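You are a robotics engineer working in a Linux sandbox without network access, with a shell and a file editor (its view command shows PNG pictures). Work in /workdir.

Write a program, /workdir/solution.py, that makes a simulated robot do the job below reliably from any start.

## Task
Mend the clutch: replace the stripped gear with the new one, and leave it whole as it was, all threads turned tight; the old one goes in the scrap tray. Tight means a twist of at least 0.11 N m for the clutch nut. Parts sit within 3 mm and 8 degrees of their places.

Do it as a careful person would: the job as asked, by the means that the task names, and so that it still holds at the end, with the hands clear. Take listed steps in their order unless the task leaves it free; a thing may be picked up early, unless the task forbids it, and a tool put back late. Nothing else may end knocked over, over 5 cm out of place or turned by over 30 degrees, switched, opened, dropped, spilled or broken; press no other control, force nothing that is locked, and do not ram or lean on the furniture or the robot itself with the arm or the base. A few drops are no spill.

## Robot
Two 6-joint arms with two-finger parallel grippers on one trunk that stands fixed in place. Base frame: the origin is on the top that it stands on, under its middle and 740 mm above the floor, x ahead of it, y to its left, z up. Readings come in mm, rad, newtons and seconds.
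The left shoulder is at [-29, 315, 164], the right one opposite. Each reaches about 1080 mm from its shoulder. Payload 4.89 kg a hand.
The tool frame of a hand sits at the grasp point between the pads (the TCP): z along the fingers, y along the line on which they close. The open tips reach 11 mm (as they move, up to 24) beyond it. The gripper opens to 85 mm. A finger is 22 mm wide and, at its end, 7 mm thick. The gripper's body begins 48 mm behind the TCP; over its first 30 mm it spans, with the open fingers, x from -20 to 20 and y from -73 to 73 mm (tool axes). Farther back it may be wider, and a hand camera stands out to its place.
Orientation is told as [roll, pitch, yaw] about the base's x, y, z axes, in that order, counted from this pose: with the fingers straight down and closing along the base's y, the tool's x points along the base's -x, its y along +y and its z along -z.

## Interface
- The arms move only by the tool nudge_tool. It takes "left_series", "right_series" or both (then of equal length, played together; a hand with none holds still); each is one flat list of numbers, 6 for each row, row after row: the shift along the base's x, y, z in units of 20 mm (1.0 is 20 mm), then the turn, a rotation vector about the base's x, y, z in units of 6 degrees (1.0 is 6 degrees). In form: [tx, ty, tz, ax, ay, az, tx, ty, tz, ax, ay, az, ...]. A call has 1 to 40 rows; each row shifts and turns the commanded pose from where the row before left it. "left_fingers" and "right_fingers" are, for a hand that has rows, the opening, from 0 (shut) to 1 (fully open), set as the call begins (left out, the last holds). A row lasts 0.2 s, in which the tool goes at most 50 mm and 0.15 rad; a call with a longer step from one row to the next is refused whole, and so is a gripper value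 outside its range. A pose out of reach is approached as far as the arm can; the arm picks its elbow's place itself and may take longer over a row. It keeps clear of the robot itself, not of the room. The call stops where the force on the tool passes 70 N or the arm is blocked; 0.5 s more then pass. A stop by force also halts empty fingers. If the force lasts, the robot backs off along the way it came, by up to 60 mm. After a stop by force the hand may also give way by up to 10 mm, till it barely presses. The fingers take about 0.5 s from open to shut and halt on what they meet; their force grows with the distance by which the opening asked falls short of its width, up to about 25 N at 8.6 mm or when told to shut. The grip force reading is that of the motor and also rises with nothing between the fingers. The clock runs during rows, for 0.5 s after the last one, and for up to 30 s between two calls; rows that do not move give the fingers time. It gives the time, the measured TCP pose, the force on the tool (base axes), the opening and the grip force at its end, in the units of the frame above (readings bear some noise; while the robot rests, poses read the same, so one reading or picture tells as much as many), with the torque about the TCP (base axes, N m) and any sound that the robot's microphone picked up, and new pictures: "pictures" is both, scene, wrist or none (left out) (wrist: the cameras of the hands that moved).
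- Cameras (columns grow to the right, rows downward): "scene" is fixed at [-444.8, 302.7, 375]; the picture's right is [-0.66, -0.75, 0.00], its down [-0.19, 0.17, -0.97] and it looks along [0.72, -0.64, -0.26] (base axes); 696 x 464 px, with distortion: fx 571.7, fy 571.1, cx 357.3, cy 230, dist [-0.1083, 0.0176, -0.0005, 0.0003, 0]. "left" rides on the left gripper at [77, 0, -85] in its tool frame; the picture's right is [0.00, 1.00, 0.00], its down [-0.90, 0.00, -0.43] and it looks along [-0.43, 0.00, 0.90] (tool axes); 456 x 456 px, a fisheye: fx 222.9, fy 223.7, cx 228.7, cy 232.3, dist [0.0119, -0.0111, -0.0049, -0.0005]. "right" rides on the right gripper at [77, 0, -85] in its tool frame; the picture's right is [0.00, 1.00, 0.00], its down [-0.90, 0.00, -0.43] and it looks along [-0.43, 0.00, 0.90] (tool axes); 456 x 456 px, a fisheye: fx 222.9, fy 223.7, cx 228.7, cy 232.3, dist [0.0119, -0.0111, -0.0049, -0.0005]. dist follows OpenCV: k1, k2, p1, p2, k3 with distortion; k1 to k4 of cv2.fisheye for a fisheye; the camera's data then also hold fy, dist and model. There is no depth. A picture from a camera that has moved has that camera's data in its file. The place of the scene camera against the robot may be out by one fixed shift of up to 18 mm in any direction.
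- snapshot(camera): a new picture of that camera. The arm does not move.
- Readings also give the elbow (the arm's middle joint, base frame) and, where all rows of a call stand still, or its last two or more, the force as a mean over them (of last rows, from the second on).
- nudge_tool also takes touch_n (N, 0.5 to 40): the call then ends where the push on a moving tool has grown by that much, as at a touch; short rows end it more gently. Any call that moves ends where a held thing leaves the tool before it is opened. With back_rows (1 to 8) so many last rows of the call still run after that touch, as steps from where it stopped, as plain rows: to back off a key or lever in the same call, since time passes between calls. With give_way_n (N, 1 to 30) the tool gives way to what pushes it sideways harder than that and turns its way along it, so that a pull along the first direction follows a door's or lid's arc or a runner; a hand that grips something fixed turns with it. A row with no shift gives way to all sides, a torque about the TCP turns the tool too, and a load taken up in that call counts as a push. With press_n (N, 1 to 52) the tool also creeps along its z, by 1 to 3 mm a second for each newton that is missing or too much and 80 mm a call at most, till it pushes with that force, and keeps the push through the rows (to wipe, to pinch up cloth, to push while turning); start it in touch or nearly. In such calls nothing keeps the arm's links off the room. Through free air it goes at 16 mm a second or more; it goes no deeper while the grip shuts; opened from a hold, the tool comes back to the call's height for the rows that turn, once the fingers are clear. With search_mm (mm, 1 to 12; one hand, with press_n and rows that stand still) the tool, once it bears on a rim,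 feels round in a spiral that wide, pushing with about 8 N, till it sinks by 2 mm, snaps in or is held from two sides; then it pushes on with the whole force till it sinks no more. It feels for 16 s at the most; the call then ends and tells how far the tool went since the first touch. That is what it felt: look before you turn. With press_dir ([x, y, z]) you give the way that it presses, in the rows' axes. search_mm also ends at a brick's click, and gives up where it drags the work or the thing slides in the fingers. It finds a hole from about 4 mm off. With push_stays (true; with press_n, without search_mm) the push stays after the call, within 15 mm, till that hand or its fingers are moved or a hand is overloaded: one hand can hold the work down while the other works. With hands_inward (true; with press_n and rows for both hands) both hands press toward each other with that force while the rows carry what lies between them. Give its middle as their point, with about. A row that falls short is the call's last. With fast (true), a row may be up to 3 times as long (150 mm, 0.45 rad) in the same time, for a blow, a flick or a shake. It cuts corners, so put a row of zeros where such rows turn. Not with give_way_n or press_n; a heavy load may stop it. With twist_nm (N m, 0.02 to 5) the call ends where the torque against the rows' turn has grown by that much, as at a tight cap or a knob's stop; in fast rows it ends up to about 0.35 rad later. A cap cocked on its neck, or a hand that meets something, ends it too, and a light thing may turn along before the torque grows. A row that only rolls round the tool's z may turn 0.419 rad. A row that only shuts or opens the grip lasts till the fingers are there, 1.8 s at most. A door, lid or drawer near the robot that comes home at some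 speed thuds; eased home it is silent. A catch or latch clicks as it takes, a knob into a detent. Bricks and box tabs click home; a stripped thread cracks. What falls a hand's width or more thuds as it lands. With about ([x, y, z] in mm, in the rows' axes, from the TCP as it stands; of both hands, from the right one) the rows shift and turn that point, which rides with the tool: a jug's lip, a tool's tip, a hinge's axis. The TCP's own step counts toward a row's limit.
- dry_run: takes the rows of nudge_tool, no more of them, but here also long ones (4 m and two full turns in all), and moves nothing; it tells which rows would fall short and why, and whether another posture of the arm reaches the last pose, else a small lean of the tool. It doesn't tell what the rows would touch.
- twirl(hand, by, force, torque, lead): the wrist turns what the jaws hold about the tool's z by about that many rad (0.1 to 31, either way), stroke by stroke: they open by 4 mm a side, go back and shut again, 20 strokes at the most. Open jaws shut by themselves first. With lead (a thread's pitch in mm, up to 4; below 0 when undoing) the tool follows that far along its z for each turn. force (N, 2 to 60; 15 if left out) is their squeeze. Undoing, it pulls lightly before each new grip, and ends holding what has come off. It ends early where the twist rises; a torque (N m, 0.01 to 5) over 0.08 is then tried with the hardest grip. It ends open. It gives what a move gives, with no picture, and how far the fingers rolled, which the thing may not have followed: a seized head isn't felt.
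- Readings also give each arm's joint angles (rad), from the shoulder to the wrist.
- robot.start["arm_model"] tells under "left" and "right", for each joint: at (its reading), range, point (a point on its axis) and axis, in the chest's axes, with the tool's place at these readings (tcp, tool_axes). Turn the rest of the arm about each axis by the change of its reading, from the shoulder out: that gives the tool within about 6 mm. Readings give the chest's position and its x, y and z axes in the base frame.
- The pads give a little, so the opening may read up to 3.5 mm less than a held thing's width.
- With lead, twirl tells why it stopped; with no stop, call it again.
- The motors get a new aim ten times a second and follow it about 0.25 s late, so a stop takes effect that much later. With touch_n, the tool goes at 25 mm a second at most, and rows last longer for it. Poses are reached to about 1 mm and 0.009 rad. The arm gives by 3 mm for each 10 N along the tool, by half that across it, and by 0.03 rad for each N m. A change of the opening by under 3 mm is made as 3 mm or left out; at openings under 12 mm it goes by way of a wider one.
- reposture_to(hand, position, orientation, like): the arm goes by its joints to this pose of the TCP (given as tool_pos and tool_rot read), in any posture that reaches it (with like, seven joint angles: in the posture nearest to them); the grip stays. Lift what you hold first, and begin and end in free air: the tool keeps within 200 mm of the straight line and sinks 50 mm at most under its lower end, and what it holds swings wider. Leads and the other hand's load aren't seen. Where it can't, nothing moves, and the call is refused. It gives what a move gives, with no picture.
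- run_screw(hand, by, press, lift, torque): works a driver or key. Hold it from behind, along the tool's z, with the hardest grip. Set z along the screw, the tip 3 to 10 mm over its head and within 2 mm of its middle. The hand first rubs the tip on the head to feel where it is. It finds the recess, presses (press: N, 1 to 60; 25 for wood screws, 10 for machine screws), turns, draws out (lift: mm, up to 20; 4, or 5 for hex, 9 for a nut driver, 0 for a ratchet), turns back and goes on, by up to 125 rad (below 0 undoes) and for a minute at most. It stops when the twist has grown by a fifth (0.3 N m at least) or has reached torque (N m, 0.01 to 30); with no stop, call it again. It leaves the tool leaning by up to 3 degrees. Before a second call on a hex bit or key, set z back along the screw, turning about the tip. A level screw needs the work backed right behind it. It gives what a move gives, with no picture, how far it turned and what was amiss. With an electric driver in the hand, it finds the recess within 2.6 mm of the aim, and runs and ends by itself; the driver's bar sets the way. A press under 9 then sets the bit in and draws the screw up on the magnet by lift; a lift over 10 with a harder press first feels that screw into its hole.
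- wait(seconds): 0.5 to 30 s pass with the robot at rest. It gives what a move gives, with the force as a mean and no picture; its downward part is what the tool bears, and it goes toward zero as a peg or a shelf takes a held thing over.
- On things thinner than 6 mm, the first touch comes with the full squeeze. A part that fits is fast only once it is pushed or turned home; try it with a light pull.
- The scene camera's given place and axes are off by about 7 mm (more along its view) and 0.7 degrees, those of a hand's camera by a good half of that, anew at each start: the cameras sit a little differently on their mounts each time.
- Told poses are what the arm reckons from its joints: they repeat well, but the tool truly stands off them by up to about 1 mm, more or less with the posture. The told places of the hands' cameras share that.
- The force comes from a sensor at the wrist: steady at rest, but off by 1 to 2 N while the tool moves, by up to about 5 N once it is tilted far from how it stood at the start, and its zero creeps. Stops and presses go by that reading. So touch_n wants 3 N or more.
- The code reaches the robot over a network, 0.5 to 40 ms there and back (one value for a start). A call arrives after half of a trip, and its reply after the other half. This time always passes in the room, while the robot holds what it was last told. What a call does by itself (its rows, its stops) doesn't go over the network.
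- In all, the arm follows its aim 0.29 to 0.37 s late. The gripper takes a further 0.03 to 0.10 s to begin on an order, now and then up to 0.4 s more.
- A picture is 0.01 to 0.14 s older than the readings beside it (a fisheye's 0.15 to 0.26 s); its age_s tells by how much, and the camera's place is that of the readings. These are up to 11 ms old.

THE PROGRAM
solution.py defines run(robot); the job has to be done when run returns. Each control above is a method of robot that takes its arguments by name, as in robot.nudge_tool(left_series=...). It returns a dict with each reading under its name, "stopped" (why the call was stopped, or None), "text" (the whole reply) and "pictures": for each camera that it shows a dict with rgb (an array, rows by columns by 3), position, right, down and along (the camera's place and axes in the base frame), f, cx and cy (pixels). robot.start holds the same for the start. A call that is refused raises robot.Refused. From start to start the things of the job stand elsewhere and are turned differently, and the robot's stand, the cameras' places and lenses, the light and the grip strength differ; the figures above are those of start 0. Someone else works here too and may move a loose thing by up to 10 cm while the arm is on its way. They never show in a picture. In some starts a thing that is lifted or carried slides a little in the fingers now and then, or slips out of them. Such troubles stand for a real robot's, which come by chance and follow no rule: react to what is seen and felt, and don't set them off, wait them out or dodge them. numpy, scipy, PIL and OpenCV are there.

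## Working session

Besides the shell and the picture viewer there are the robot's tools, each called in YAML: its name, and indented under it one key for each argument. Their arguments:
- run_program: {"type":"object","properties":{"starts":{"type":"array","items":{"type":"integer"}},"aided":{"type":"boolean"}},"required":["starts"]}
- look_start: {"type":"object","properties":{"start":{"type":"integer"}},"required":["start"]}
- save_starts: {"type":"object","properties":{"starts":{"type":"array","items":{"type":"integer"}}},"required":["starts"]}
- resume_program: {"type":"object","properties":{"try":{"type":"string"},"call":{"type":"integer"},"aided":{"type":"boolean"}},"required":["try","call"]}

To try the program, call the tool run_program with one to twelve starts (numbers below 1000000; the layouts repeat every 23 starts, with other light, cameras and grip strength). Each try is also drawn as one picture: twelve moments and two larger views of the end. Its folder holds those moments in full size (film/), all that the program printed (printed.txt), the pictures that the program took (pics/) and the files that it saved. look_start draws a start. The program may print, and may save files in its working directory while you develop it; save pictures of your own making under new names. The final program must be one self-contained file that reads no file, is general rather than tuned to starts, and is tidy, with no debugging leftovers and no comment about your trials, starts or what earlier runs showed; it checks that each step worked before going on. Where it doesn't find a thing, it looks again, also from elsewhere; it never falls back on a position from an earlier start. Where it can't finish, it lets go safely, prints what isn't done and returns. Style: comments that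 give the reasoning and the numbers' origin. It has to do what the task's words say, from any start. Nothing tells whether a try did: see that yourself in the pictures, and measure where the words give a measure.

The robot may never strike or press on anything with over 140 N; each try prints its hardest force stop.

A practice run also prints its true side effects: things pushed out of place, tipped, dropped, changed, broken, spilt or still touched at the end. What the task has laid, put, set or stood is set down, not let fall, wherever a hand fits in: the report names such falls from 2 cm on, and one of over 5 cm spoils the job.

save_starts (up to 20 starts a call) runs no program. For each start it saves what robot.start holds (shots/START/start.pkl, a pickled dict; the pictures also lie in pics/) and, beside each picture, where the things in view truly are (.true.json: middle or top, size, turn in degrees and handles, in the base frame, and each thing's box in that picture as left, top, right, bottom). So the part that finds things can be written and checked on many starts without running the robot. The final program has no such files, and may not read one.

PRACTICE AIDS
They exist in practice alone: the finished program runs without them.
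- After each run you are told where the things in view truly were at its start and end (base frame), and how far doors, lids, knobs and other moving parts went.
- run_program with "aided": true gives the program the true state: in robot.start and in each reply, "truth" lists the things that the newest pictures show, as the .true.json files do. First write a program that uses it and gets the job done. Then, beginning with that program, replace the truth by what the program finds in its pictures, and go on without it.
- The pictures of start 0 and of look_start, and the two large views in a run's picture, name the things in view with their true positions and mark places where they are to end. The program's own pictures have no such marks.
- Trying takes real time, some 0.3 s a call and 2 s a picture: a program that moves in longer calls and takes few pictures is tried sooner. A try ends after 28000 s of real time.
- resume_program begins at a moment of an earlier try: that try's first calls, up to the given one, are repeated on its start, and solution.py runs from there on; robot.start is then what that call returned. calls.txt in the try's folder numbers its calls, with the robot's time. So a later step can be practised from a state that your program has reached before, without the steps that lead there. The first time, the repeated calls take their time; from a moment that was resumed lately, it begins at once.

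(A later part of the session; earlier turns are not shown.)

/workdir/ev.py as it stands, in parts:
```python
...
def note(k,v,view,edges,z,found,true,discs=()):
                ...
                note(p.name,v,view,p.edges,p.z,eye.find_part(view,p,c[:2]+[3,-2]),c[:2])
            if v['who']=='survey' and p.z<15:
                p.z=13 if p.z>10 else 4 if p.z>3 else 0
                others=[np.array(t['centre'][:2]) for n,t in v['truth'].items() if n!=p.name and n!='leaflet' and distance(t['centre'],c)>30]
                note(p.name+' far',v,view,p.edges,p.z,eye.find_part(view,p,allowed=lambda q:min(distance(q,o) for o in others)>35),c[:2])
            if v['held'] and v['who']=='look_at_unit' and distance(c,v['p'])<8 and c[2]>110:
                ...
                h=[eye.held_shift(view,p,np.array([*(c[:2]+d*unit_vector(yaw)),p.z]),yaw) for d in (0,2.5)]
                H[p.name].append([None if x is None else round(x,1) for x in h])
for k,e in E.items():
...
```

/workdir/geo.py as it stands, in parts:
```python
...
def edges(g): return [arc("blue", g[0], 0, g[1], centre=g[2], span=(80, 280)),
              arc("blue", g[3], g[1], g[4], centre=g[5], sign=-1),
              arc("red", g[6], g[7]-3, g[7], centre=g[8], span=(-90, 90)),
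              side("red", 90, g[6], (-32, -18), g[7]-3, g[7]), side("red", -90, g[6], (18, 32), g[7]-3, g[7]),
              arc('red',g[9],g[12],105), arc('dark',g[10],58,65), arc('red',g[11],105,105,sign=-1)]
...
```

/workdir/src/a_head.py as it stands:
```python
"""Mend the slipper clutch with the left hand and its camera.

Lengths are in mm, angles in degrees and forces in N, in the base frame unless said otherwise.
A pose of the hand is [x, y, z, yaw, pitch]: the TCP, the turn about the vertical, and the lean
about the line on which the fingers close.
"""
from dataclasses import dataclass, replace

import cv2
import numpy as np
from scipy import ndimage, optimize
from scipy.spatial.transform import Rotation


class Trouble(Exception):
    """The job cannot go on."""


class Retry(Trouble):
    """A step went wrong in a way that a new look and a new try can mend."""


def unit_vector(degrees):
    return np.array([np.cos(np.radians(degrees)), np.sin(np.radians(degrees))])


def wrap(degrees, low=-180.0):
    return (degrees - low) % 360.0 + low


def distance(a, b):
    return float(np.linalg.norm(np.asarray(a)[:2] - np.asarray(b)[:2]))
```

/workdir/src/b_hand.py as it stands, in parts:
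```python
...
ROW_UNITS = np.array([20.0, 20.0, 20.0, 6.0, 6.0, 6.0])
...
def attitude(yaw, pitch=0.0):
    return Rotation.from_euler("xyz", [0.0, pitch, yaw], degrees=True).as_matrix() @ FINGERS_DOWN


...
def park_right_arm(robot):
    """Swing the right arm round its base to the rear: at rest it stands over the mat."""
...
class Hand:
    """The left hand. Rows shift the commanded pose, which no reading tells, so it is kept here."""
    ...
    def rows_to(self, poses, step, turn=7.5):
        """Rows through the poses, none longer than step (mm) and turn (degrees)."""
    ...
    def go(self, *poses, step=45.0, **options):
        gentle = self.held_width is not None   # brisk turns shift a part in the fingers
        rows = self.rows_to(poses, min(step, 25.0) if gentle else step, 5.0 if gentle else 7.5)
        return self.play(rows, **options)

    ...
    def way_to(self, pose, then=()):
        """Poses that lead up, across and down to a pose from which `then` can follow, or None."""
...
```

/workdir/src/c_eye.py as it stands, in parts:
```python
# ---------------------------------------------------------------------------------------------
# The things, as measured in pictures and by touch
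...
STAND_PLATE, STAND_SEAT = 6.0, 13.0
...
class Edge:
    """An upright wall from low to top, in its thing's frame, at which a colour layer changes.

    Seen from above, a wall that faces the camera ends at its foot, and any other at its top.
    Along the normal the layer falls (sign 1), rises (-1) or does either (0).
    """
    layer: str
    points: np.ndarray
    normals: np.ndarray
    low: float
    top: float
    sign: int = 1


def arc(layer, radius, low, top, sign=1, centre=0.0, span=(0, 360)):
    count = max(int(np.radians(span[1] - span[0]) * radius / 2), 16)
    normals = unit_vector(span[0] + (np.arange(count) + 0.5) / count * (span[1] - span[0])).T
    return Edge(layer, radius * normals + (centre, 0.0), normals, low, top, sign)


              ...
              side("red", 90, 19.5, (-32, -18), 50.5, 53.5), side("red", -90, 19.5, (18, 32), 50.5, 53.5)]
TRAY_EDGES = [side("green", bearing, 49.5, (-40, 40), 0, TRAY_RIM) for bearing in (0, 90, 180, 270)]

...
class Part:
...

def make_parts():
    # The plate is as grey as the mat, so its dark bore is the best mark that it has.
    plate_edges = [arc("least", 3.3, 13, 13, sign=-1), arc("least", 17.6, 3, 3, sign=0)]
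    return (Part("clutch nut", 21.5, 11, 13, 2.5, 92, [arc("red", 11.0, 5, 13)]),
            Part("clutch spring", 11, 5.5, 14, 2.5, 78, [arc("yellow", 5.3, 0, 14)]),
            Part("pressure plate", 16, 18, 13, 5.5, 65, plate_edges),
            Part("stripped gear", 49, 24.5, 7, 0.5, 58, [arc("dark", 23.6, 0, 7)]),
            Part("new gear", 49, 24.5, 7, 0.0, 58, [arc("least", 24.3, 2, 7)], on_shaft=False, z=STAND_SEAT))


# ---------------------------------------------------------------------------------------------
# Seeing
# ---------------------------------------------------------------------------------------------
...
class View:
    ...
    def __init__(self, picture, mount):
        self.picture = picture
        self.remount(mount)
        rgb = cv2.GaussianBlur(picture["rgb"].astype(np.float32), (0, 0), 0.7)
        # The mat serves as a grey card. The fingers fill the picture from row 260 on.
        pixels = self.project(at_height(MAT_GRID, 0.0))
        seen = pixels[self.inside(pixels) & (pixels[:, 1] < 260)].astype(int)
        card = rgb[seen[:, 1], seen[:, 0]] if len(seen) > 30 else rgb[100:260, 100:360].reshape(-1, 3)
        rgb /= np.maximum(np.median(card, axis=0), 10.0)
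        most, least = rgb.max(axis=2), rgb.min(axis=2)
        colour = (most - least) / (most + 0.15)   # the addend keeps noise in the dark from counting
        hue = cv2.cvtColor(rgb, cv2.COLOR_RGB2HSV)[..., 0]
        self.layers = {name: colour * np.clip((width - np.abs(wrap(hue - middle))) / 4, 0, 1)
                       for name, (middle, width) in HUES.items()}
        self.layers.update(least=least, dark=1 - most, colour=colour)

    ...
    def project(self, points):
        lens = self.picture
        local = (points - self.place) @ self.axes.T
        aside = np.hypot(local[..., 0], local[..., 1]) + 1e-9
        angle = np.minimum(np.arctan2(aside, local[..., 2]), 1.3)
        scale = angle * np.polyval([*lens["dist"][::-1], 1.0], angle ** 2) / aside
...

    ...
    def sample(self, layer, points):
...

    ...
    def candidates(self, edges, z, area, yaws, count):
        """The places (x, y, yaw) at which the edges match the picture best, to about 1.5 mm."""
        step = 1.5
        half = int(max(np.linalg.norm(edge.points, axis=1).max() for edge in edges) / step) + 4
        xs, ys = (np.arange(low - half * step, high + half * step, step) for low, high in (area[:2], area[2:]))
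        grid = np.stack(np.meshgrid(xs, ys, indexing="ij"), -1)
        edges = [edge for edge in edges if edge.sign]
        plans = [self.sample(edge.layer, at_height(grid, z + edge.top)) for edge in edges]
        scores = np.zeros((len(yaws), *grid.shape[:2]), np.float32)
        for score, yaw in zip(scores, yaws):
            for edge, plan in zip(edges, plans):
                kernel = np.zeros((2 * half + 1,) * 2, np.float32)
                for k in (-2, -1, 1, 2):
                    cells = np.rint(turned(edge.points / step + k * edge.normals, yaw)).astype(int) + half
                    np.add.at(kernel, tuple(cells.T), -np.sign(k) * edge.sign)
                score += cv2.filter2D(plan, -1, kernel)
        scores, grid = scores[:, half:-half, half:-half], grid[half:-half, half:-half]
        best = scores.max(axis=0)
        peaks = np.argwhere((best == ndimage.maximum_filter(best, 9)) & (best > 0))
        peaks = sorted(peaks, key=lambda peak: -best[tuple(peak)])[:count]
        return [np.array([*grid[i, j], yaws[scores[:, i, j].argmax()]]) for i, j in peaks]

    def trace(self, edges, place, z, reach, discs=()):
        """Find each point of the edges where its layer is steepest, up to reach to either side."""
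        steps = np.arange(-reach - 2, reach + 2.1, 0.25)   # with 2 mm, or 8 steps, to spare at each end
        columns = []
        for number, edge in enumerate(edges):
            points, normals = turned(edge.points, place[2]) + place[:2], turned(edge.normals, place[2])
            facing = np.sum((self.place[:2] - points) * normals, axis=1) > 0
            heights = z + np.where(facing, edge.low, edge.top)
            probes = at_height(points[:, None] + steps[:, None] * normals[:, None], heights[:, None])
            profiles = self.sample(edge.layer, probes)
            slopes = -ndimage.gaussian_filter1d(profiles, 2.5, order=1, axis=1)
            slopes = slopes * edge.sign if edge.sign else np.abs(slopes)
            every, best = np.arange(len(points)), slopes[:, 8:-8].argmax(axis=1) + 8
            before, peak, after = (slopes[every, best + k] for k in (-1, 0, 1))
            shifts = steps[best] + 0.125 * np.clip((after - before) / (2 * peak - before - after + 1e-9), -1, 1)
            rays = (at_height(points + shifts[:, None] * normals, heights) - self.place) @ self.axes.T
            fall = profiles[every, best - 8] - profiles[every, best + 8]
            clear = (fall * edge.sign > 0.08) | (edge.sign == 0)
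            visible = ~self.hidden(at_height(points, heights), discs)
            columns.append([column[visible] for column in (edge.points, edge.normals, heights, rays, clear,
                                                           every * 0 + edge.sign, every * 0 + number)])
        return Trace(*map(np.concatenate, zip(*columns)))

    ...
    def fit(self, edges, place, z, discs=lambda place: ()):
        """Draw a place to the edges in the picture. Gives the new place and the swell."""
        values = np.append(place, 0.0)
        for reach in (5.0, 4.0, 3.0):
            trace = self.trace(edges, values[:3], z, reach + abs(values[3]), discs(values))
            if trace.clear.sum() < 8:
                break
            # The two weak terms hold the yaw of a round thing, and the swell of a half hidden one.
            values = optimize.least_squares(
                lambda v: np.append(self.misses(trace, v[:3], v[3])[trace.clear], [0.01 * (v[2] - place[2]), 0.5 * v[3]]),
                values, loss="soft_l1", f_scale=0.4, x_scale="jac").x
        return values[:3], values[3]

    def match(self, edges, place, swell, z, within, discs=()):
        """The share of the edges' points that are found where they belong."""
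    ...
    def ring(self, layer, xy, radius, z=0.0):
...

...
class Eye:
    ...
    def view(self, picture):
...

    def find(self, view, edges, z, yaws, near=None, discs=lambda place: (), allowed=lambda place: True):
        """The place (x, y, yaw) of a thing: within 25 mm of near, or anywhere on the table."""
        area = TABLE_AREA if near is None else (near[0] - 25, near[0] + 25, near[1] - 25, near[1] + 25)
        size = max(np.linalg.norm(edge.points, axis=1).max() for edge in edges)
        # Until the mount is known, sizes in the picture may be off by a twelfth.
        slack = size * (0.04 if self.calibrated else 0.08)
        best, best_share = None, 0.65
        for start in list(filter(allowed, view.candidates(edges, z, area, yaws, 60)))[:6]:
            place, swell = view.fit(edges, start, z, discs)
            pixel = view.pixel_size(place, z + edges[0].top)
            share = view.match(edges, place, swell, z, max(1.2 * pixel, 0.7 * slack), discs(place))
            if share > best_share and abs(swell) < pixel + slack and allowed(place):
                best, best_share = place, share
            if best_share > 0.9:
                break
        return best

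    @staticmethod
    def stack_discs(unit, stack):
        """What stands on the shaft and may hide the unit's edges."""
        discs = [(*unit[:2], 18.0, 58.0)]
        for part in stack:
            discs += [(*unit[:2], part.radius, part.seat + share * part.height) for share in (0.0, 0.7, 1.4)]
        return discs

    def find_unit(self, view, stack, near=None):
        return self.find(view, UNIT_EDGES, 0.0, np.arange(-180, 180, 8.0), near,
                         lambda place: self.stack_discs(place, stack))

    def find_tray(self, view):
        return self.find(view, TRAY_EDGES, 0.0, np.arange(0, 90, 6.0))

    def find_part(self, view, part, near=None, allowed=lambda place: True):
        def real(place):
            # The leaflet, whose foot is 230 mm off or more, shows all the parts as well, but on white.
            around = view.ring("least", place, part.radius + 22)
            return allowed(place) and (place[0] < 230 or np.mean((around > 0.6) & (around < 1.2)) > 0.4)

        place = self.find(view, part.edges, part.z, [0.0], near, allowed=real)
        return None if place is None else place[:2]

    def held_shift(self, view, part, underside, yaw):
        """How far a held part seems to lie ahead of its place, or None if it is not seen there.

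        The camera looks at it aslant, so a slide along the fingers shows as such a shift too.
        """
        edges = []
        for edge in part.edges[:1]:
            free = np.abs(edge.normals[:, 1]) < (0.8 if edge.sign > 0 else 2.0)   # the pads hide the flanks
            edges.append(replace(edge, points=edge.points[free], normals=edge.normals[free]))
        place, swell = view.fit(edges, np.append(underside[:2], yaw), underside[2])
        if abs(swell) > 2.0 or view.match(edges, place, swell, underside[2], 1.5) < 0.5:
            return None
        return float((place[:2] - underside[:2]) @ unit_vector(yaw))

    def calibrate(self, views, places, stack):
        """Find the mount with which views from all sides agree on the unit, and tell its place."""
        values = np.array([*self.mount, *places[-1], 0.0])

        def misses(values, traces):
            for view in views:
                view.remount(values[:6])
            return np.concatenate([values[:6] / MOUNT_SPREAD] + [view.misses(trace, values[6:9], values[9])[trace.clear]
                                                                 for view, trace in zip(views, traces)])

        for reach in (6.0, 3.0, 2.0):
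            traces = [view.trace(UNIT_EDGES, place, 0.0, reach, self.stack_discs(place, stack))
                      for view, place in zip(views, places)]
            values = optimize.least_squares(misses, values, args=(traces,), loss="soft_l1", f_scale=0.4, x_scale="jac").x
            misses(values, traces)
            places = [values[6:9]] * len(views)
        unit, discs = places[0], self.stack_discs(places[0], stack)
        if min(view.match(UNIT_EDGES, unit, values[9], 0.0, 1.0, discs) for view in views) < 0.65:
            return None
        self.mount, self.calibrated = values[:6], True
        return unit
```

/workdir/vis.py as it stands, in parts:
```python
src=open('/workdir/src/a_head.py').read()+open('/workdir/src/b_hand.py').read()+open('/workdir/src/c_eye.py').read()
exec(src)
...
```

View /workdir/v/s1.png

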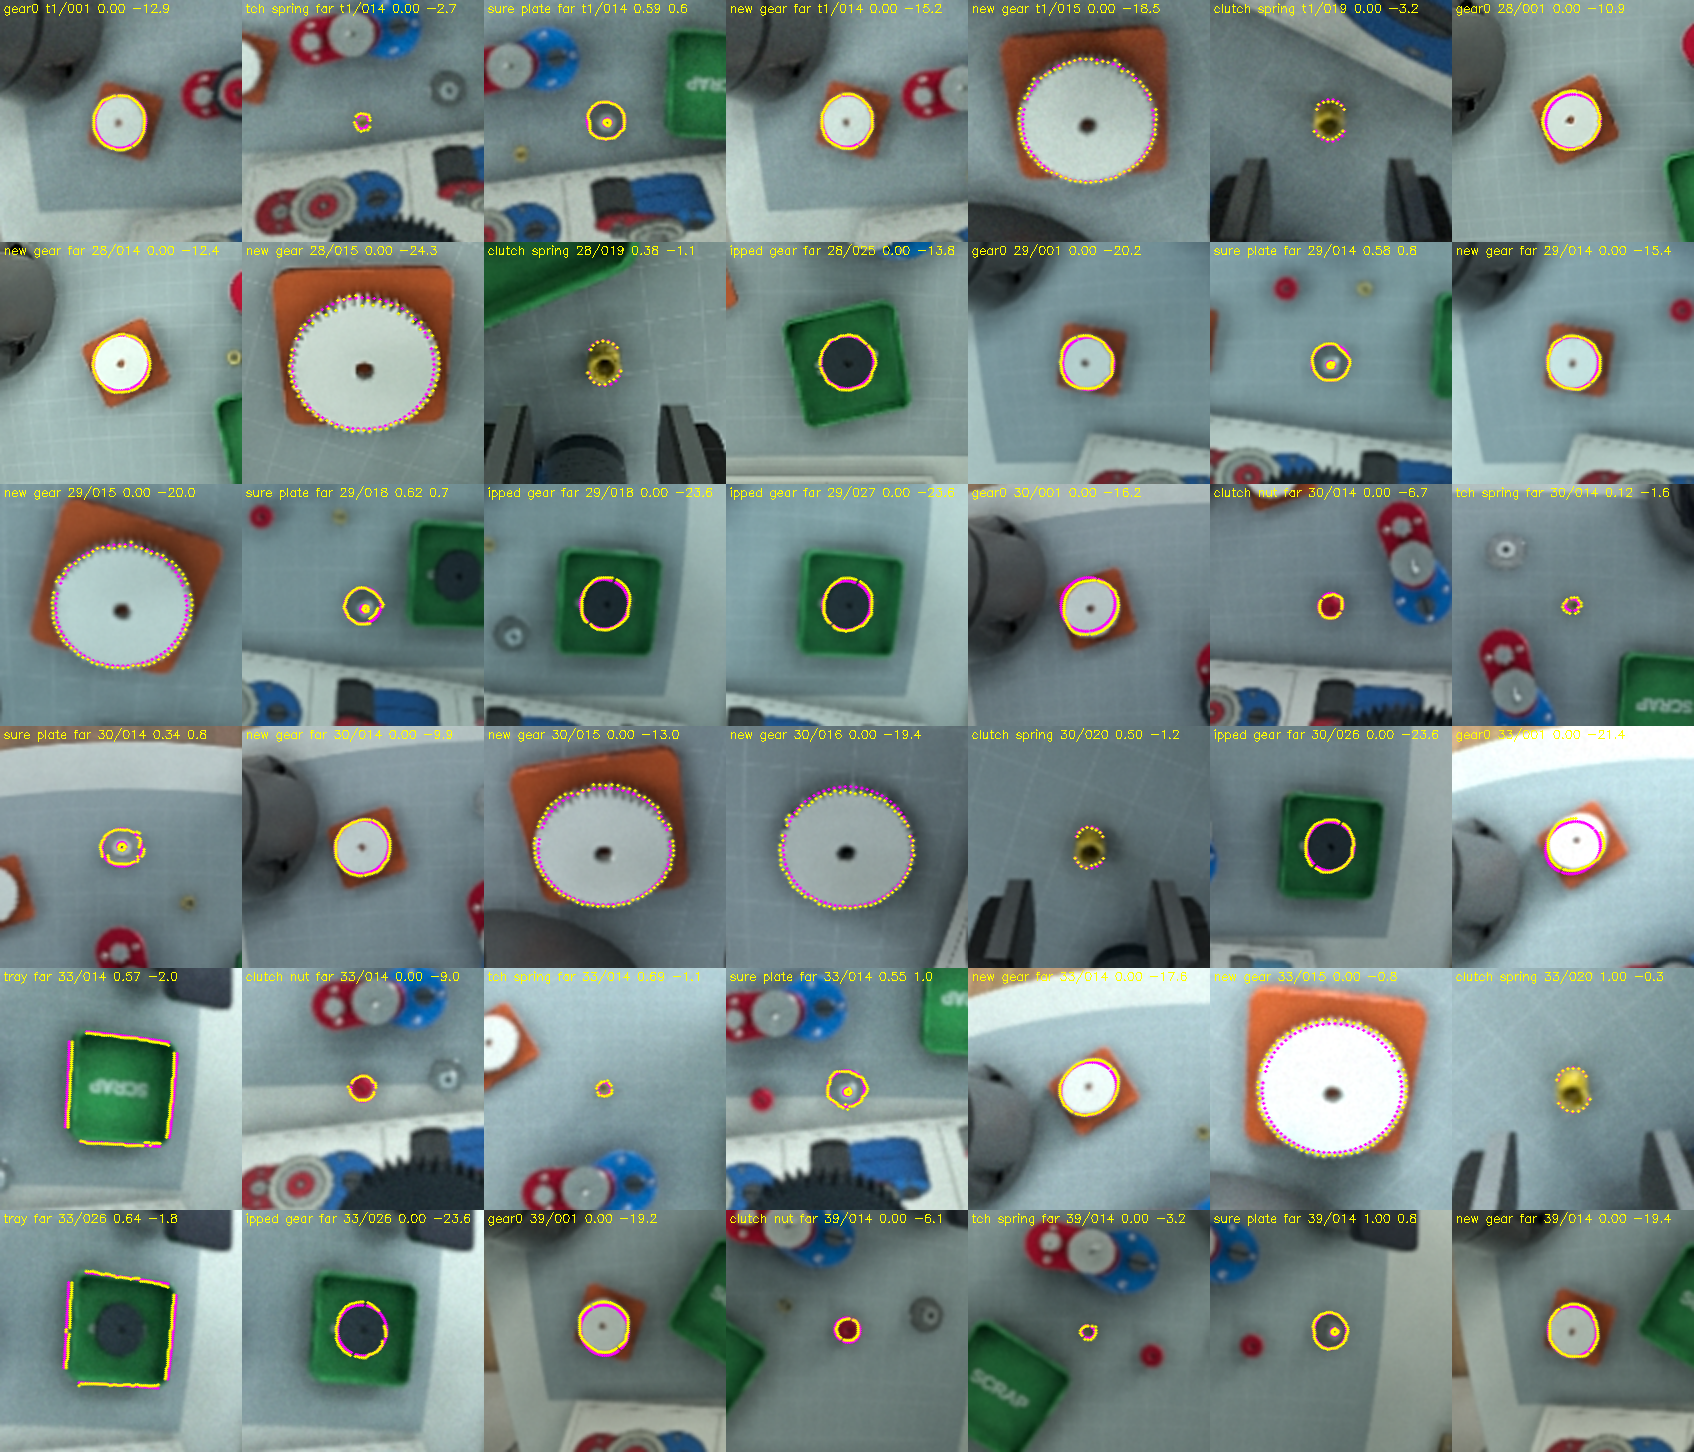

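```bash
cd /workdir && python - <<'E'
s=open('src/c_eye.py').read()
old=s[s.index("            # The two weak terms hold"):s.index("        return values[:3], values[3]")]
new='''            yaw = values[2]

            def misses(values):
                # The two weak terms hold the yaw of a round thing, and the swell of a half hidden one.
                return [*self.misses(trace, values[:3], values[3])[trace.clear], 0.3 * (values[2] - yaw), 0.5 * values[3]]

            values = optimize.least_squares(misses, values, loss="soft_l1", f_scale=0.4, xtol=1e-5).x
'''
s=s.replace(old,new)
open('src/c_eye.py','w').write(s)
E
python ev.py | tail -n +10
```

```text
unit0                    9 tool mean [ 1.45 -0.7 ] sd [3.25 3.79] max 9.3 share [0.91 0.91 0.92] swell [-0.2  0.3  1.7]
tray0                    9 tool mean [ 0.89 -1.06] sd [3.13 4.  ] max 6.9 share [0.95 0.96 0.99] swell [-2.5 -1.1  1. ]
gear0                    9 tool mean [ 1.92 -1.22] sd [3.54 3.64] max 8.9 share [1. 1. 1.] swell [0.5 0.9 1.5]
cal                      54 tool mean [ 1.31 -0.39] sd [2.17 2.77] max 6.2 share [0.88 0.91 0.93] swell [-0.7  0.2  2.1]
unit                     99 tool mean [ 0.1  -0.04] sd [0.5  0.53] max 1.6 share [0.92 0.94 0.99] swell [-0.4  0.1  0.5]
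unit far                 16 tool mean [-0.16  0.44] sd [0.47 0.47] max 1.3 share [0.9  0.91 0.97] swell [-0.1  0.3  0.5]
tray far                 13 tool mean [0.01 0.1 ] sd [1.08 0.7 ] max 2.6 share [0.76 0.94 0.96] swell [-2.  -1.4 -0.2]
clutch nut far           9 tool mean [0.07 0.3 ] sd [0.74 0.48] max 1.5 share [0.97 0.99 1.  ] swell [-1.4 -0.6  0.1]
clutch spring far        5 tool mean [-0.66  0.08] sd [0.31 0.42] max 1.2 share [1. 1. 1.] swell [0.8 1.6 1.7]
new gear far             8 tool mean [0.17 0.67] sd [1.28 0.52] max 2.3 share [1. 1. 1.] swell [0.5 0.8 0.9]
new gear                 10 tool mean [-0.33 -0.1 ] sd [0.91 0.52] max 1.9 share [0.68 0.77 0.88] swell [-0.3  0.8  1.6]
pressure plate           7 tool mean [ 0.35 -0.26] sd [0.55 0.59] max 1.5 share [0.8  0.81 0.94] swell [0.2 0.4 0.5]
clutch spring            8 tool mean [-0.21 -0.4 ] sd [0.58 0.5 ] max 1.6 share [0.94 0.94 1.  ] swell [-0.5 -0.2  0. ]
clutch nut               8 tool mean [-0.25 -0.16] sd [0.64 0.31] max 1.3 share [1. 1. 1.] swell [-0.6 -0.4 -0.2]
pressure plate far       1 tool mean [ 0.85 -1.21] sd [0. 0.] max 1.5 share [0.82 0.82 0.82] swell [0.5 0.5 0.5]
stripped gear far        4 tool mean [-32.35 -22.76] sd [56.78 41.41] max 161.3 share [0.76 0.83 1.  ] swell [-1.7  1.   1.2]
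Counter({'miss pressure plate far': 8, 'miss stripped gear far': 4, 'miss tray far': 3, 'off stripped gear far': 1, 'miss pressure plate': 1, 'off new gear': 1})
new gear [[-0.2, -2.8], [1.2, -1.3], [2.3, -0.2], [None, None], [-0.4, -3.0], [-0.3, -2.9], [1.1, -1.3], [-1.5, -4.0], [-2.4, -4.9]]
pressure plate [[-0.7, -3.2], [0.5, -2.0], [0.5, -2.0], [0.1, -2.4], [0.5, -2.0], [1.0, -1.5], [0.5, -2.0], [0.3, -2.2]]
clutch spring [[None, None], [None, None], [None, None], [None, None], [None, None], [None, None], [None, None], [None, None]]
clutch nut [[-0.7, -3.2], [0.0, -2.5], [0.3, -2.2], [0.6, -1.9], [-0.2, -2.7], [1.7, -0.8], [0.6, -1.9], [0.4, -2.1]]
92.18736100196838
```

View /workdir/v/s1.png

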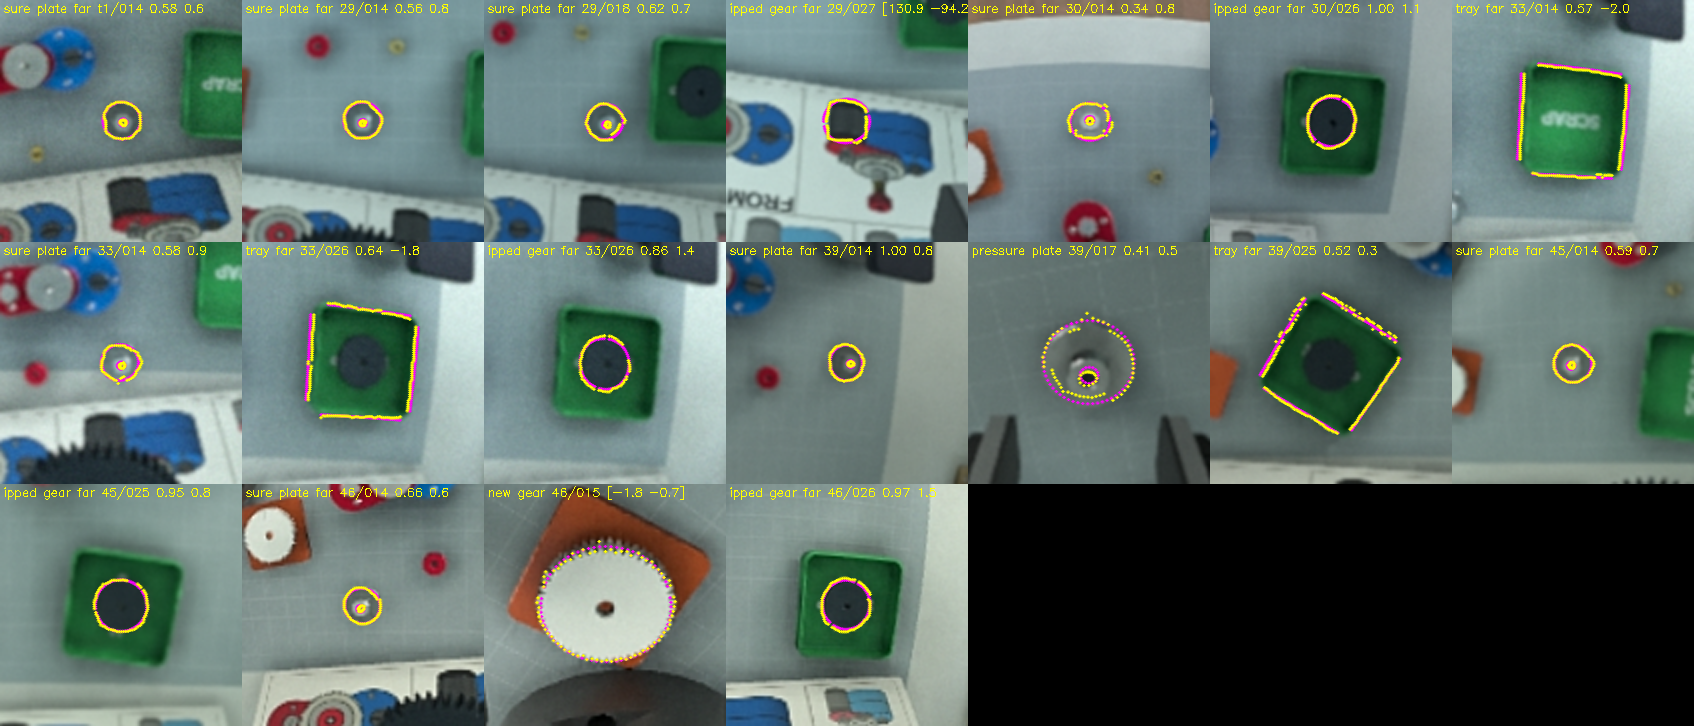

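```bash
cd /workdir && python - <<'E'
s=open('src/c_eye.py').read()
def rep(a,b):
    global s
    assert a in s,a
    s=s.replace(a,b)
rep("Along the normal the layer falls (sign 1), rises (-1) or does either (0).","Along the normal the layer falls (sign 1) or rises (-1).")
rep("radius / 2), 16)","radius / 2), 24)")
a=s.index("def make_parts"); b=s.index("# ------",a)
s=s[:a]+'''def make_parts():
    # The first edge is the one to measure by. The plate is as grey as the mat, and teeth blur a
    # gear's outline, so these go by their dark bores.
    return (Part("clutch nut", 21.5, 11, 13, 2.5, 92, [arc("red", 10.6, 5, 13)]),
            Part("clutch spring", 11, 5.5, 14, 2.5, 78, [arc("yellow", 5.3, 0, 14)]),
            Part("pressure plate", 16, 18, 13, 5.5, 65, [arc("least", 3.1, 13, 13, sign=-1)]),
            Part("stripped gear", 49, 24.5, 7, 0.5, 58, [arc("dark", 24.2, 0, 7)]),
            Part("new gear", 49, 24.5, 7, 0.0, 58, [arc("least", 3.1, 7, 7, sign=-1), arc("least", 24.8, 3, 7)],
                 on_shaft=False, z=STAND_SEAT))


'''+s[b:]
rep("        edges = [edge for edge in edges if edge.sign]\n","")
rep('''            slopes = -ndimage.gaussian_filter1d(profiles, 2.5, order=1, axis=1)
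            slopes = slopes * edge.sign if edge.sign else np.abs(slopes)
''','''            slopes = -ndimage.gaussian_filter1d(profiles, 2.5, order=1, axis=1)
''')
rep("profiles = self.sample(edge.layer, probes)","profiles = edge.sign * self.sample(edge.layer, probes)")
rep('''            fall = profiles[every, best - 8] - profiles[every, best + 8]
            clear = (fall * edge.sign > 0.08) | (edge.sign == 0)
''','''            clear = profiles[every, best - 8] - profiles[every, best + 8] > 0.07
''')
rep("dark=1 - most","dark=np.clip(0.8 - most, 0, 0.45)")
rep("bearing, 49.5, (-40, 40)","bearing, 48.5, (-40, 40)")
rep('''    def find(self, view, edges, z, yaws, near=None, discs=lambda place: (), allowed=lambda place: True):''','''    def find(self, view, edges, z, yaws, near=None, rough=False, discs=lambda place: (), allowed=lambda place: True):''')
rep("slack = size * (0.04 if self.calibrated else 0.08)","slack = size * (0.08 if rough or not self.calibrated else 0.04)")
rep('''near,
                         lambda place: self.stack_discs(place, stack))''','''near,
                         discs=lambda place: self.stack_discs(place, stack))''')
rep("np.arange(0, 90, 6.0))","np.arange(0, 90, 6.0), rough=True)")
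a=s.index("    def find_part"); b=s.index("    def calibrate")
s=s[:a]+'''    @staticmethod
    def on_stand(view, xy):
        return np.mean(view.ring("orange", xy, 30.0, STAND_PLATE) > 0.3) > 0.4

    def find_part(self, view, part, near=None, allowed=lambda place: True):
        def real(place):
            # The leaflet, whose foot is 230 mm off or more, shows all the parts as well, but on white.
            printed = place[0] > 230 and np.mean(view.ring("least", place, part.radius + 20) > 1.22) > 0.35
            if printed and not self.on_stand(view, place):
                return False
            if part.name == "pressure plate":
                # Any dark spot looks like its bore, but only the bore has plain metal all round.
                metal = [(view.ring("colour", place, radius, part.z + z) < 0.25)
                         & (view.ring("least", place, radius, part.z + z) > 0.55) for radius, z in ((6, 13), (14, 3))]
                return np.mean(metal) > 0.8 and allowed(place)
            return allowed(place)

        place = self.find(view, part.edges, part.z, [0.0], near, allowed=real)
        if place is None:
            return None
        exact = view.fit(part.edges[:1], place, part.z)[0]
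        return (exact if distance(exact, place) < 3 else place)[:2]

    def held_shift(self, view, part, underside, yaw):
        """How far a held part seems to lie ahead of its place, or None if it is not seen there.

        The camera looks at it aslant, so a slide along the fingers shows as such a shift too.
        """
        edge = part.edges[0]
        if edge.sign > 0:   # the pads hide the flanks of an outline
            free = np.abs(edge.normals[:, 1]) < 0.8
            edge = replace(edge, points=edge.points[free], normals=edge.normals[free])
        place, swell = view.fit([edge], np.append(underside[:2], yaw), underside[2])
        if abs(swell) > 2.0 or view.match([edge], place, swell, underside[2], 1.5) < 0.5:
            return None
        return float((place[:2] - underside[:2]) @ unit_vector(yaw))

'''+s[b:]
open('src/c_eye.py','w').write(s)
s=open('ev.py').read()
rep("if v['who']=='survey' and p.z<15:","if (v['who']=='survey' or p.name=='pressure plate' and v['who']=='look_at_unit' and distance(c,view.place)<140 and view.project(c)[1]<250) and p.z<15:")
rep("note(p.name+' far',","note(p.name+' far'+v['who'][0],")
rep("allowed=lambda q:min(distance(q,o) for o in others)>35)","allowed=lambda q:min(distance(q,o) for o in others)>35 and distance(q,(0,0))>70 and distance(q,(60,-420))>110)")
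rep("[None if x is None else round(x,1) for x in h]","tuple(None if x is None else round(x,1) for x in h)")
open('ev.py','w').write(s)
E
python ev.py | tail -n +10
```

```text
unit0                    9 tool mean [ 1.45 -0.7 ] sd [3.25 3.79] max 9.3 share [0.91 0.91 0.92] swell [-0.2  0.3  1.7]
tray0                    9 tool mean [ 0.88 -1.05] sd [3.12 4.  ] max 6.9 share [0.95 0.95 0.99] swell [-1.5 -0.1  2. ]
gear0                    9 tool mean [ 1.98 -0.95] sd [3.69 3.55] max 8.5 share [1. 1. 1.] swell [0.1 0.3 0.9]
cal                      54 tool mean [ 1.31 -0.39] sd [2.17 2.77] max 6.2 share [0.88 0.91 0.93] swell [-0.7  0.2  2.1]
unit                     99 tool mean [ 0.1  -0.04] sd [0.5  0.53] max 1.6 share [0.92 0.94 0.99] swell [-0.4  0.1  0.5]
pressure plate farl      7 tool mean [-0.11 -0.77] sd [0.44 0.52] max 1.4 share [1. 1. 1.] swell [0.4 0.5 0.7]
unit far                 16 tool mean [-0.16  0.45] sd [0.48 0.47] max 1.3 share [0.9  0.91 0.97] swell [-0.1  0.3  0.5]
tray far                 16 tool mean [-0.02 -0.03] sd [1.17 0.71] max 2.6 share [0.49 0.59 0.96] swell [-1.  -0.5  1.6]
clutch nut fars          9 tool mean [0.07 0.28] sd [0.72 0.49] max 1.5 share [0.97 0.99 1.  ] swell [-1.  -0.3  0.5]
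clutch spring fars       5 tool mean [-0.64  0.25] sd [0.32 0.3 ] max 1.0 share [1. 1. 1.] swell [0.7 1.5 1.7]
pressure plate fars      9 tool mean [0.33 0.41] sd [0.77 1.09] max 2.7 share [1. 1. 1.] swell [0.4 0.6 0.7]
new gear fars            8 tool mean [0.02 0.86] sd [1.17 0.41] max 2.2 share [1. 1. 1.] swell [0.1 0.3 0.4]
new gear                 10 tool mean [ 0.16 -0.17] sd [0.58 0.52] max 1.8 share [0.75 0.81 0.92] swell [-0.6  0.3  1. ]
pressure plate           8 tool mean [ 0.29 -0.31] sd [0.48 0.62] max 1.4 share [1. 1. 1.] swell [-0.   0.2  0.3]
clutch spring            8 tool mean [-0.21 -0.4 ] sd [0.58 0.5 ] max 1.6 share [0.96 0.96 1.  ] swell [-0.5 -0.2 -0. ]
clutch nut               8 tool mean [-0.26 -0.16] sd [0.64 0.31] max 1.4 share [1. 1. 1.] swell [-0.2 -0.1  0.1]
stripped gear fars       8 tool mean [0.9  0.27] sd [0.8  1.03] max 2.4 share [0.93 0.95 1.  ] swell [0.3 0.7 1. ]
Counter({'off new gear': 1})
new gear [(-1.3, -3.8), (0.5, -2.0), (1.1, -1.5), (-0.9, -3.4), (0.1, -2.4), (0.1, -2.4), (0.9, -1.9), (-0.9, -3.4), (-2.3, -4.8)]
pressure plate [(-0.7, -3.2), (0.5, -2.0), (0.6, -1.9), (0.1, -2.4), (0.5, -2.0), (1.0, -1.5), (0.5, -2.0), (0.3, -2.2)]
clutch spring [(None, None), (0.5, -2.0), (-0.5, -3.0), (0.6, -1.9), (-0.6, -3.1), (2.0, -0.5), (1.3, -1.2), (-1.5, -4.0)]
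clutch nut [(-0.7, -3.2), (0.0, -2.5), (0.3, -2.2), (0.6, -1.9), (-0.2, -2.7), (1.7, -0.8), (0.6, -1.9), (0.4, -2.1)]
89.58658242225647
```

View /workdir/v/s1.png

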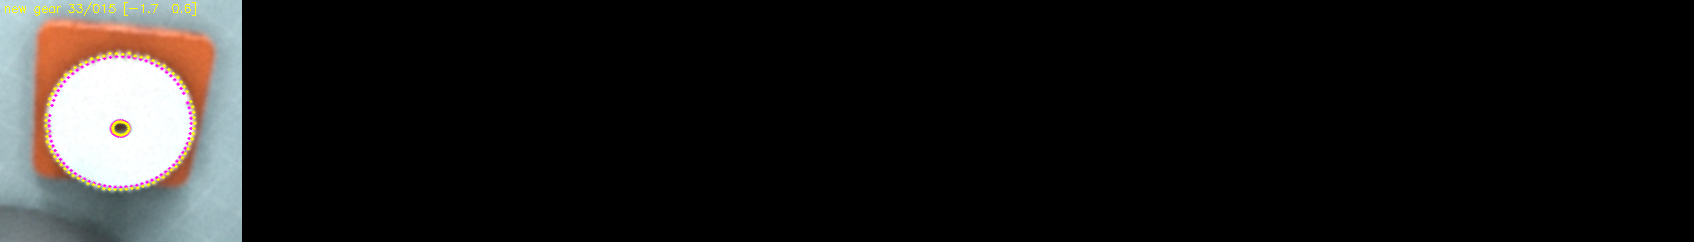

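```bash
cd /workdir && sed -n '/screw_on/,$p' runs/021_start39/log.txt | grep -v "^[0-9.]* fingers\|^[0-9.]* go<stroke" | sed 's/<do<run//; s/ aim \[[^]]*\]//' | cut -c1-230 | head -40; grep -B3 -A2 "MOVED pressure plate \[2[0-9][0-9].0, -1[0-9][0-9].0, [67]" runs/021_start29/log.txt | cut -c1-200 | head -14
```

```text
389.8 go<look_at_unit<screw_on<do 37 None  pos [89.4, -104.7, 152.2] F [-0.1, -0.2, 0.3] Tz -0.01 w 31.3 0.0 
390.7 picture<view<look_at_unit<screw_on 1 None  pos [89.7, -104.6, 152.1] F [-0.2, 0.0, 0.3] Tz -0.01 w 31.3 0.0 
391.7 go<screw_on 1 33.5  pos [82.5, -145.1, 152.0] F [-0.3, 0.7, 0.0] Tz -0.02 w 34.3 0.0 
398.7 stroke<screw_on 15 None {'press_n': 7.0} pos [82.6, -146.2, 126.3] F [-2.3, -2.1, 6.4] Tz 0.01 w 21.6 34.1 
      MOVED drive unit [83.0, -142.0, 51.0] -> [82.0, -144.0, 51.0] rel [-3.1, 0.3, 76.3] -> [-2.3, -1.5, 75.3] tilt 0 0 yaw -101.0 -108.0
403.9 stroke<screw_on 13 None  pos [83.0, -144.9, 123.6] F [-0.5, 0.3, 0.3] Tz 0.0 w 33.5 0.0 
410.5 stroke<screw_on 15 None {'press_n': 7.0} pos [82.9, -147.7, 125.5] F [0.9, -0.3, 7.2] Tz 0.02 w 21.3 33.5 
      MOVED drive unit [82.0, -144.0, 51.0] -> [83.0, -146.0, 51.0] rel [-2.3, 0.5, 75.6] -> [-1.3, -1.8, 74.5] tilt 1 0 yaw -108.0 -113.0
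415.9 stroke<screw_on 13 None  pos [82.2, -146.0, 122.3] F [-0.5, 0.3, 0.0] Tz -0.01 w 33.5 0.2 
422.5 stroke<screw_on 15 None {'press_n': 7.0} pos [82.7, -148.1, 124.4] F [-1.0, 2.8, 7.5] Tz 0.0 w 21.9 34.3 
427.8 stroke<screw_on 13 None  pos [82.6, -148.1, 121.4] F [-0.1, 0.0, 0.4] Tz 0.0 w 34.0 0.2 
434.5 stroke<screw_on 15 None {'press_n': 7.0} pos [82.5, -148.2, 124.2] F [-2.5, -0.5, 5.0] Tz 0.02 w 21.6 34.0 
439.8 stroke<screw_on 13 None  pos [83.2, -147.6, 121.4] F [-0.7, 0.3, 0.2] Tz 0.0 w 33.5 0.0 
446.4 stroke<screw_on 15 None {'press_n': 7.0} pos [82.9, -149.1, 123.5] F [1.4, -0.2, 7.3] Tz 0.01 w 21.3 33.6 
451.7 stroke<screw_on 13 None  pos [81.9, -148.3, 120.5] F [-0.5, 0.5, 0.4] Tz -0.02 w 33.5 0.1 
458.3 stroke<screw_on 15 None {'press_n': 7.0} pos [83.5, -150.0, 122.9] F [-1.2, 2.4, 7.4] Tz 0.01 w 21.9 34.2 
463.6 stroke<screw_on 13 None  pos [83.2, -149.4, 120.0] F [-0.2, 0.2, 0.2] Tz 0.0 w 34.0 0.1 
474.6 stroke<screw_on 32 None {'press_n': 7.0, 'twist_nm': 0.05} pos [83.2, -149.9, 121.7] F [0.4, -0.3, 1.5] Tz -0.04 w 21.6 33.5 ['stopped in row 25 (left hand): the torque grew by the amount asked; the commanded pose is now the
477.1 go<rise<screw_on<do 1 None  pos [83.2, -150.1, 151.9] F [-0.2, 0.5, -0.1] Tz -0.02 w 33.5 0.1 
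484.1 go<look_at_unit<touch_nut<screw_on 31 None  pos [89.2, -109.5, 151.6] F [-0.4, 0.2, 0.6] Tz -0.02 w 33.5 0.1 
485.0 picture<view<look_at_unit<touch_nut 1 None  pos [89.3, -109.5, 151.6] F [-0.3, -0.0, 0.6] Tz -0.02 w 33.5 0.1 
486.6 go<travel<touch_nut<screw_on 3 0  pos [82.1, -148.6, 151.9] F [0.0, 0.4, 0.5] Tz -0.01 w 0.0 27.0 
487.5 go<settle<touch_nut<screw_on 1 None  pos [83.2, -149.6, 139.6] F [-0.3, 0.3, 0.2] Tz 0.01 w 0.0 27.8 
491.0 go<feel_down<touch_nut<screw_on 17 None {'touch_n': 3.0} pos [83.1, -150.0, 129.3] F [-0.4, 0.6, 0.7] Tz 0.0 w 0.0 27.4 ['stopped in row 15 (left hand): the force on the tool changed by as much as was asked; the commanded po
492.5 press_on_nut<screw_on 4 None {'press_n': 48.0, 'push_stays': True} pos [83.4, -150.4, 129.3] F [-1.9, 8.5, 31.8] Tz -0.01 w 0.0 24.2 
493.8 press_on_nut<screw_on 3 None {'press_n': 48.0, 'push_stays': True} pos [83.5, -150.4, 129.3] F [-2.0, 6.6, 46.5] Tz 0.01 w 0.0 24.2 
495.0 screw_on<run 2 None {'press_n': 48.0, 'push_stays': True} pos [83.6, -150.4, 129.3] F [-2.1, 6.5, 48.7] Tz 0.03 w 0.0 24.2 
496.1 screw_on<run 2 None {'press_n': 48.0, 'push_stays': True} pos [83.7, -150.3, 129.2] F [-1.8, 6.6, 48.6] Tz 0.01 w 0.0 24.0 
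497.2 screw_on<run 2 None {'press_n': 48.0, 'push_stays': True} pos [83.6, -150.3, 129.1] F [-2.3, 6.1, 48.2] Tz -0.01 w 0.0 23.7 
498.4 screw_on<run 2 None {'press_n': 48.0, 'push_stays': True} pos [83.6, -150.5, 129.1] F [-1.7, 7.7, 48.7] Tz -0.02 w 0.0 23.7 
499.5 screw_on<run 2 None {'press_n': 48.0, 'push_stays': True} pos [83.6, -150.7, 129.1] F [-2.4, 5.6, 47.9] Tz 0.0 w 0.0 24.2 
500.6 screw_on<run 2 None {'press_n': 48.0, 'push_stays': True} pos [83.6, -150.8, 129.1] F [-2.0, 6.8, 48.8] Tz 0.01 w 0.0 23.7 
501.8 screw_on<run 2 None {'press_n': 48.0, 'push_stays': True} pos [83.4, -151.3, 129.0] F [-1.7, 5.4, 45.8] Tz -0.03 w 0.0 24.1 
502.9 screw_on<run 2 None {'press_n': 48.0, 'push_stays': True} pos [83.4, -151.3, 129.0] F [-2.3, 6.2, 46.2] Tz 0.01 w 0.0 24.0 
504.0 screw_on<run 2 None {'press_n': 48.0, 'push_stays': True} pos [83.3, -151.4, 128.9] F [-2.4, 7.4, 48.8] Tz 0.03 w 0.0 24.1 
505.2 screw_on<run 2 None {'press_n': 48.0, 'push_stays': True} pos [83.2, -151.4, 128.9] F [-0.2, 4.1, 45.7] Tz 0.0 w 0.0 23.9 
506.3 screw_on<run 2 None {'press_n': 48.0, 'push_stays': True} pos [83.1, -151.4, 128.9] F [-2.3, 1.9, 46.7] Tz -0.01 w 0.0 27.1 
507.4 screw_on<run 2 None {'press_n': 48.0, 'push_stays': True} pos [83.1, -151.5, 128.9] F [-2.1, 2.5, 47.2] Tz 0.01 w 0.0 27.7 
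508.6 screw_on<run 2 None {'press_n': 48.0, 'push_stays': True} pos [83.1, -151.5, 128.9] F [-4.1, 4.9, 50.3] Tz 0.02 w 0.0 26.9 
509.7 screw_on<run 2 None {'press_n': 48.0, 'push_stays': True} pos [83.1, -151.7, 128.9] F [-3.8, 4.5, 48.1] Tz 0.02 w 0.0 23.3 
266.9 fingers<mount<transfer<do 3 59  pos [55.5, -185.9, 78.7] aim [55.5, -185.9, 78.8, -122.5, 0.0] F [-0.7, -0.2, -0.0] Tz 0.01 w 59.6 0.1 
268.6 go<rise<mount<transfer 5 None  pos [56.0, -185.7, 152.1] aim [55.5, -185.9, 152.0, -122.5, 0.0] F [-0.5, 0.1, -0.7] Tz -0.01 w 59.6 0.0 
271.6 go<take_from_table<take<transfer 7 40  pos [220.6, -169.1, 74.2] aim [220.0, -170.0, 74.4, -115.0, 0.0] F [-0.4, -0.5, -0.8] Tz 0.0 w 40.9 0.0 
      MOVED pressure plate [220.0, -170.0, 7.0] -> [230.0, -135.0, 7.0] rel [101.4, 130.5, 144.6] -> [35.1, -5.4, 67.1] tilt 0 1 yaw -128.0 -134.0
272.4 picture<view<take_from_table<take 1 None  pos [220.2, -169.0, 74.4] aim [220.0, -170.0, 74.4, -115.0, 0.0] F [-0.3, -0.7, -0.8] Tz 0.0 w 40.9 0.1 
      MOVED pressure plate [230.0, -135.0, 7.0] -> [236.0, -115.0, 7.0] rel [35.1, -5.4, 67.1] -> [55.8, -8.4, 67.3] tilt 1 0 yaw -134.0 -137.0
276.9 go<survey<find_again<take_from_table 19 None  pos [201.1, -179.8, 329.5] aim [200.0, -180.0, 330.0, 0.0, 0.0] F [0.0, -0.2, -1.0] Tz -0.01 w 40.9 0.0 
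277.7 picture<view<survey<find_again 1 None  pos [201.1, -179.8, 329.4] aim [200.0, -180.0, 330.0, 0.0, 0.0] F [-0.0, -0.1, -1.1] Tz -0.01 w 40.9 0.1 
```

```bash
cd /workdir && cat src/a_head.py src/b_hand.py > solution.py && cat >> solution.py <<'E'
def run(robot):
    park_right_arm(robot)
    h=Hand(robot); h.go([200,-180,330,0,0])
    for z in (79,152):
        print('z',z)
        for y in range(-80,-300,-25):
            print(y,[sum(h.way_to([x,y,z,yaw,0]) is not None for yaw in (60,-30,-120,-210)) for x in range(-40,121,20)])
    for pitch in (8,16,24):
        print(pitch,[ (yaw,s) for yaw in range(-210,81,30) for s in (1,-1) if h.way_to([*(np.array([5,-155,97])-24*attitude(yaw,s*pitch)[:,2]),yaw,s*pitch]) is not None])
    print(robot.dry_run(left_series=(np.array(h.rows_to([[5,-155,330,0,0],[5,-155,112,0,0]],2000,45))/ROW_UNITS).ravel().tolist())['text'])
E
```

```text
(no output)
```

run_program:
  starts: [8]
  aided: true

```text
start 8: the program ran to its end; ended at 16 s after 848 calls; force stops 0; side effects: none; picture: runs/022_start8/film.png
truly, at the start (base frame, mm): drive unit middle [5.0, -154.0, 51.0], turned -70.0 degrees; new gear middle [30.0, -270.0, 17.0], turned -101.0 degrees; pressure plate middle [5.0, -155.0, 71.0], turned -70.0 degrees; clutch nut middle [5.0, -155.0, 98.0], turned -70.0 degrees; stripped gear middle [5.0, -155.0, 62.0], turned -70.0 degrees; scrap tray top [205.0, -205.0, 4.0], turned -158.0 degrees; leaflet middle [379.0, -240.0, 133.0], turned -90.0 degrees; scrap tray middle [205.0, -205.0, 11.0], turned -158.0 degrees
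truly, at the end (base frame, mm): drive unit middle [5.0, -154.0, 51.0], turned -70.0 degrees; new gear middle [30.0, -270.0, 17.0], turned -101.0 degrees; pressure plate middle [5.0, -155.0, 71.0], turned -70.0 degrees; clutch nut middle [5.0, -155.0, 98.0], turned -70.0 degrees; stripped gear middle [5.0, -155.0, 62.0], turned -70.0 degrees; scrap tray top [205.0, -205.0, 4.0], turned -158.0 degrees; leaflet middle [379.0, -240.0, 133.0], turned -90.0 degrees; scrap tray middle [205.0, -205.0, 11.0], turned -158.0 degrees; gear stand middle [30.0, -270.0, 9.0], turned -101.0 degrees
z 79
-80 [0, 0, 0, 0, 4, 4, 4, 4, 4]
-105 [0, 0, 0, 0, 4, 4, 4, 4, 4]
-130 [0, 0, 0, 0, 4, 4, 4, 4, 4]
-155 [0, 0, 0, 1, 4, 4, 4, 4, 4]
-180 [4, 4, 4, 4, 4, 4, 4, 4, 4]
-205 [4, 4, 4, 4, 4, 4, 4, 4, 4]
-230 [4, 4, 4, 4, 4, 4, 4, 4, 4]
-255 [4, 4, 4, 4, 4, 4, 4, 4, 4]
-280 [4, 4, 4, 4, 2, 1, 1, 1, 1]
z 152
-80 [0, 0, 4, 4, 4, 4, 4, 4, 4]
-105 [0, 0, 0, 4, 4, 4, 4, 4, 4]
-130 [0, 0, 0, 4, 4, 4, 4, 4, 4]
-155 [0, 0, 4, 4, 4, 4, 4, 4, 4]
-180 [4, 4, 4, 4, 4, 4, 4, 4, 4]
-205 [4, 4, 4, 4, 4, 4, 4, 4, 4]
-230 [4, 4, 4, 4, 4, 4, 4, 4, 4]
-255 [4, 4, 4, 4, 4, 4, 4, 4, 4]
-280 [4, 4, 4, 4, 4, 4, 4, 4, 4]
8 [(-210, -1), (-180, -1), (-150, -1), (-120, 1), (-120, -1), (-90, 1), (-60, 1), (-30, 1), (0, 1), (30, 1), (60, 1), (60, -1)]
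16 [(-210, -1), (-180, -1), (-150, 1), (-150, -1), (-120, 1), (-120, -1), (-90, 1), (-60, 1), (-30, 1), (0, 1), (30, 1), (30, -1), (60, 1), (60, -1)]
24 [(-210, -1), (-180, -1), (-150, 1), (-150, -1), (-120, 1), (-120, -1), (-90, 1), (-60, 1), (-30, 1), (0, 1), (30, 1), (30, -1), (60, 1), (60, -1)]
left hand would fall short: row 2 (row 2: the arm would meet the robot's body; short by 18.0 mm and 0.0 rad; no clear posture reaches the last pose from here; it does with the tool turned by [-0.192, 0.192, 0.0] rad about the base axes)
```

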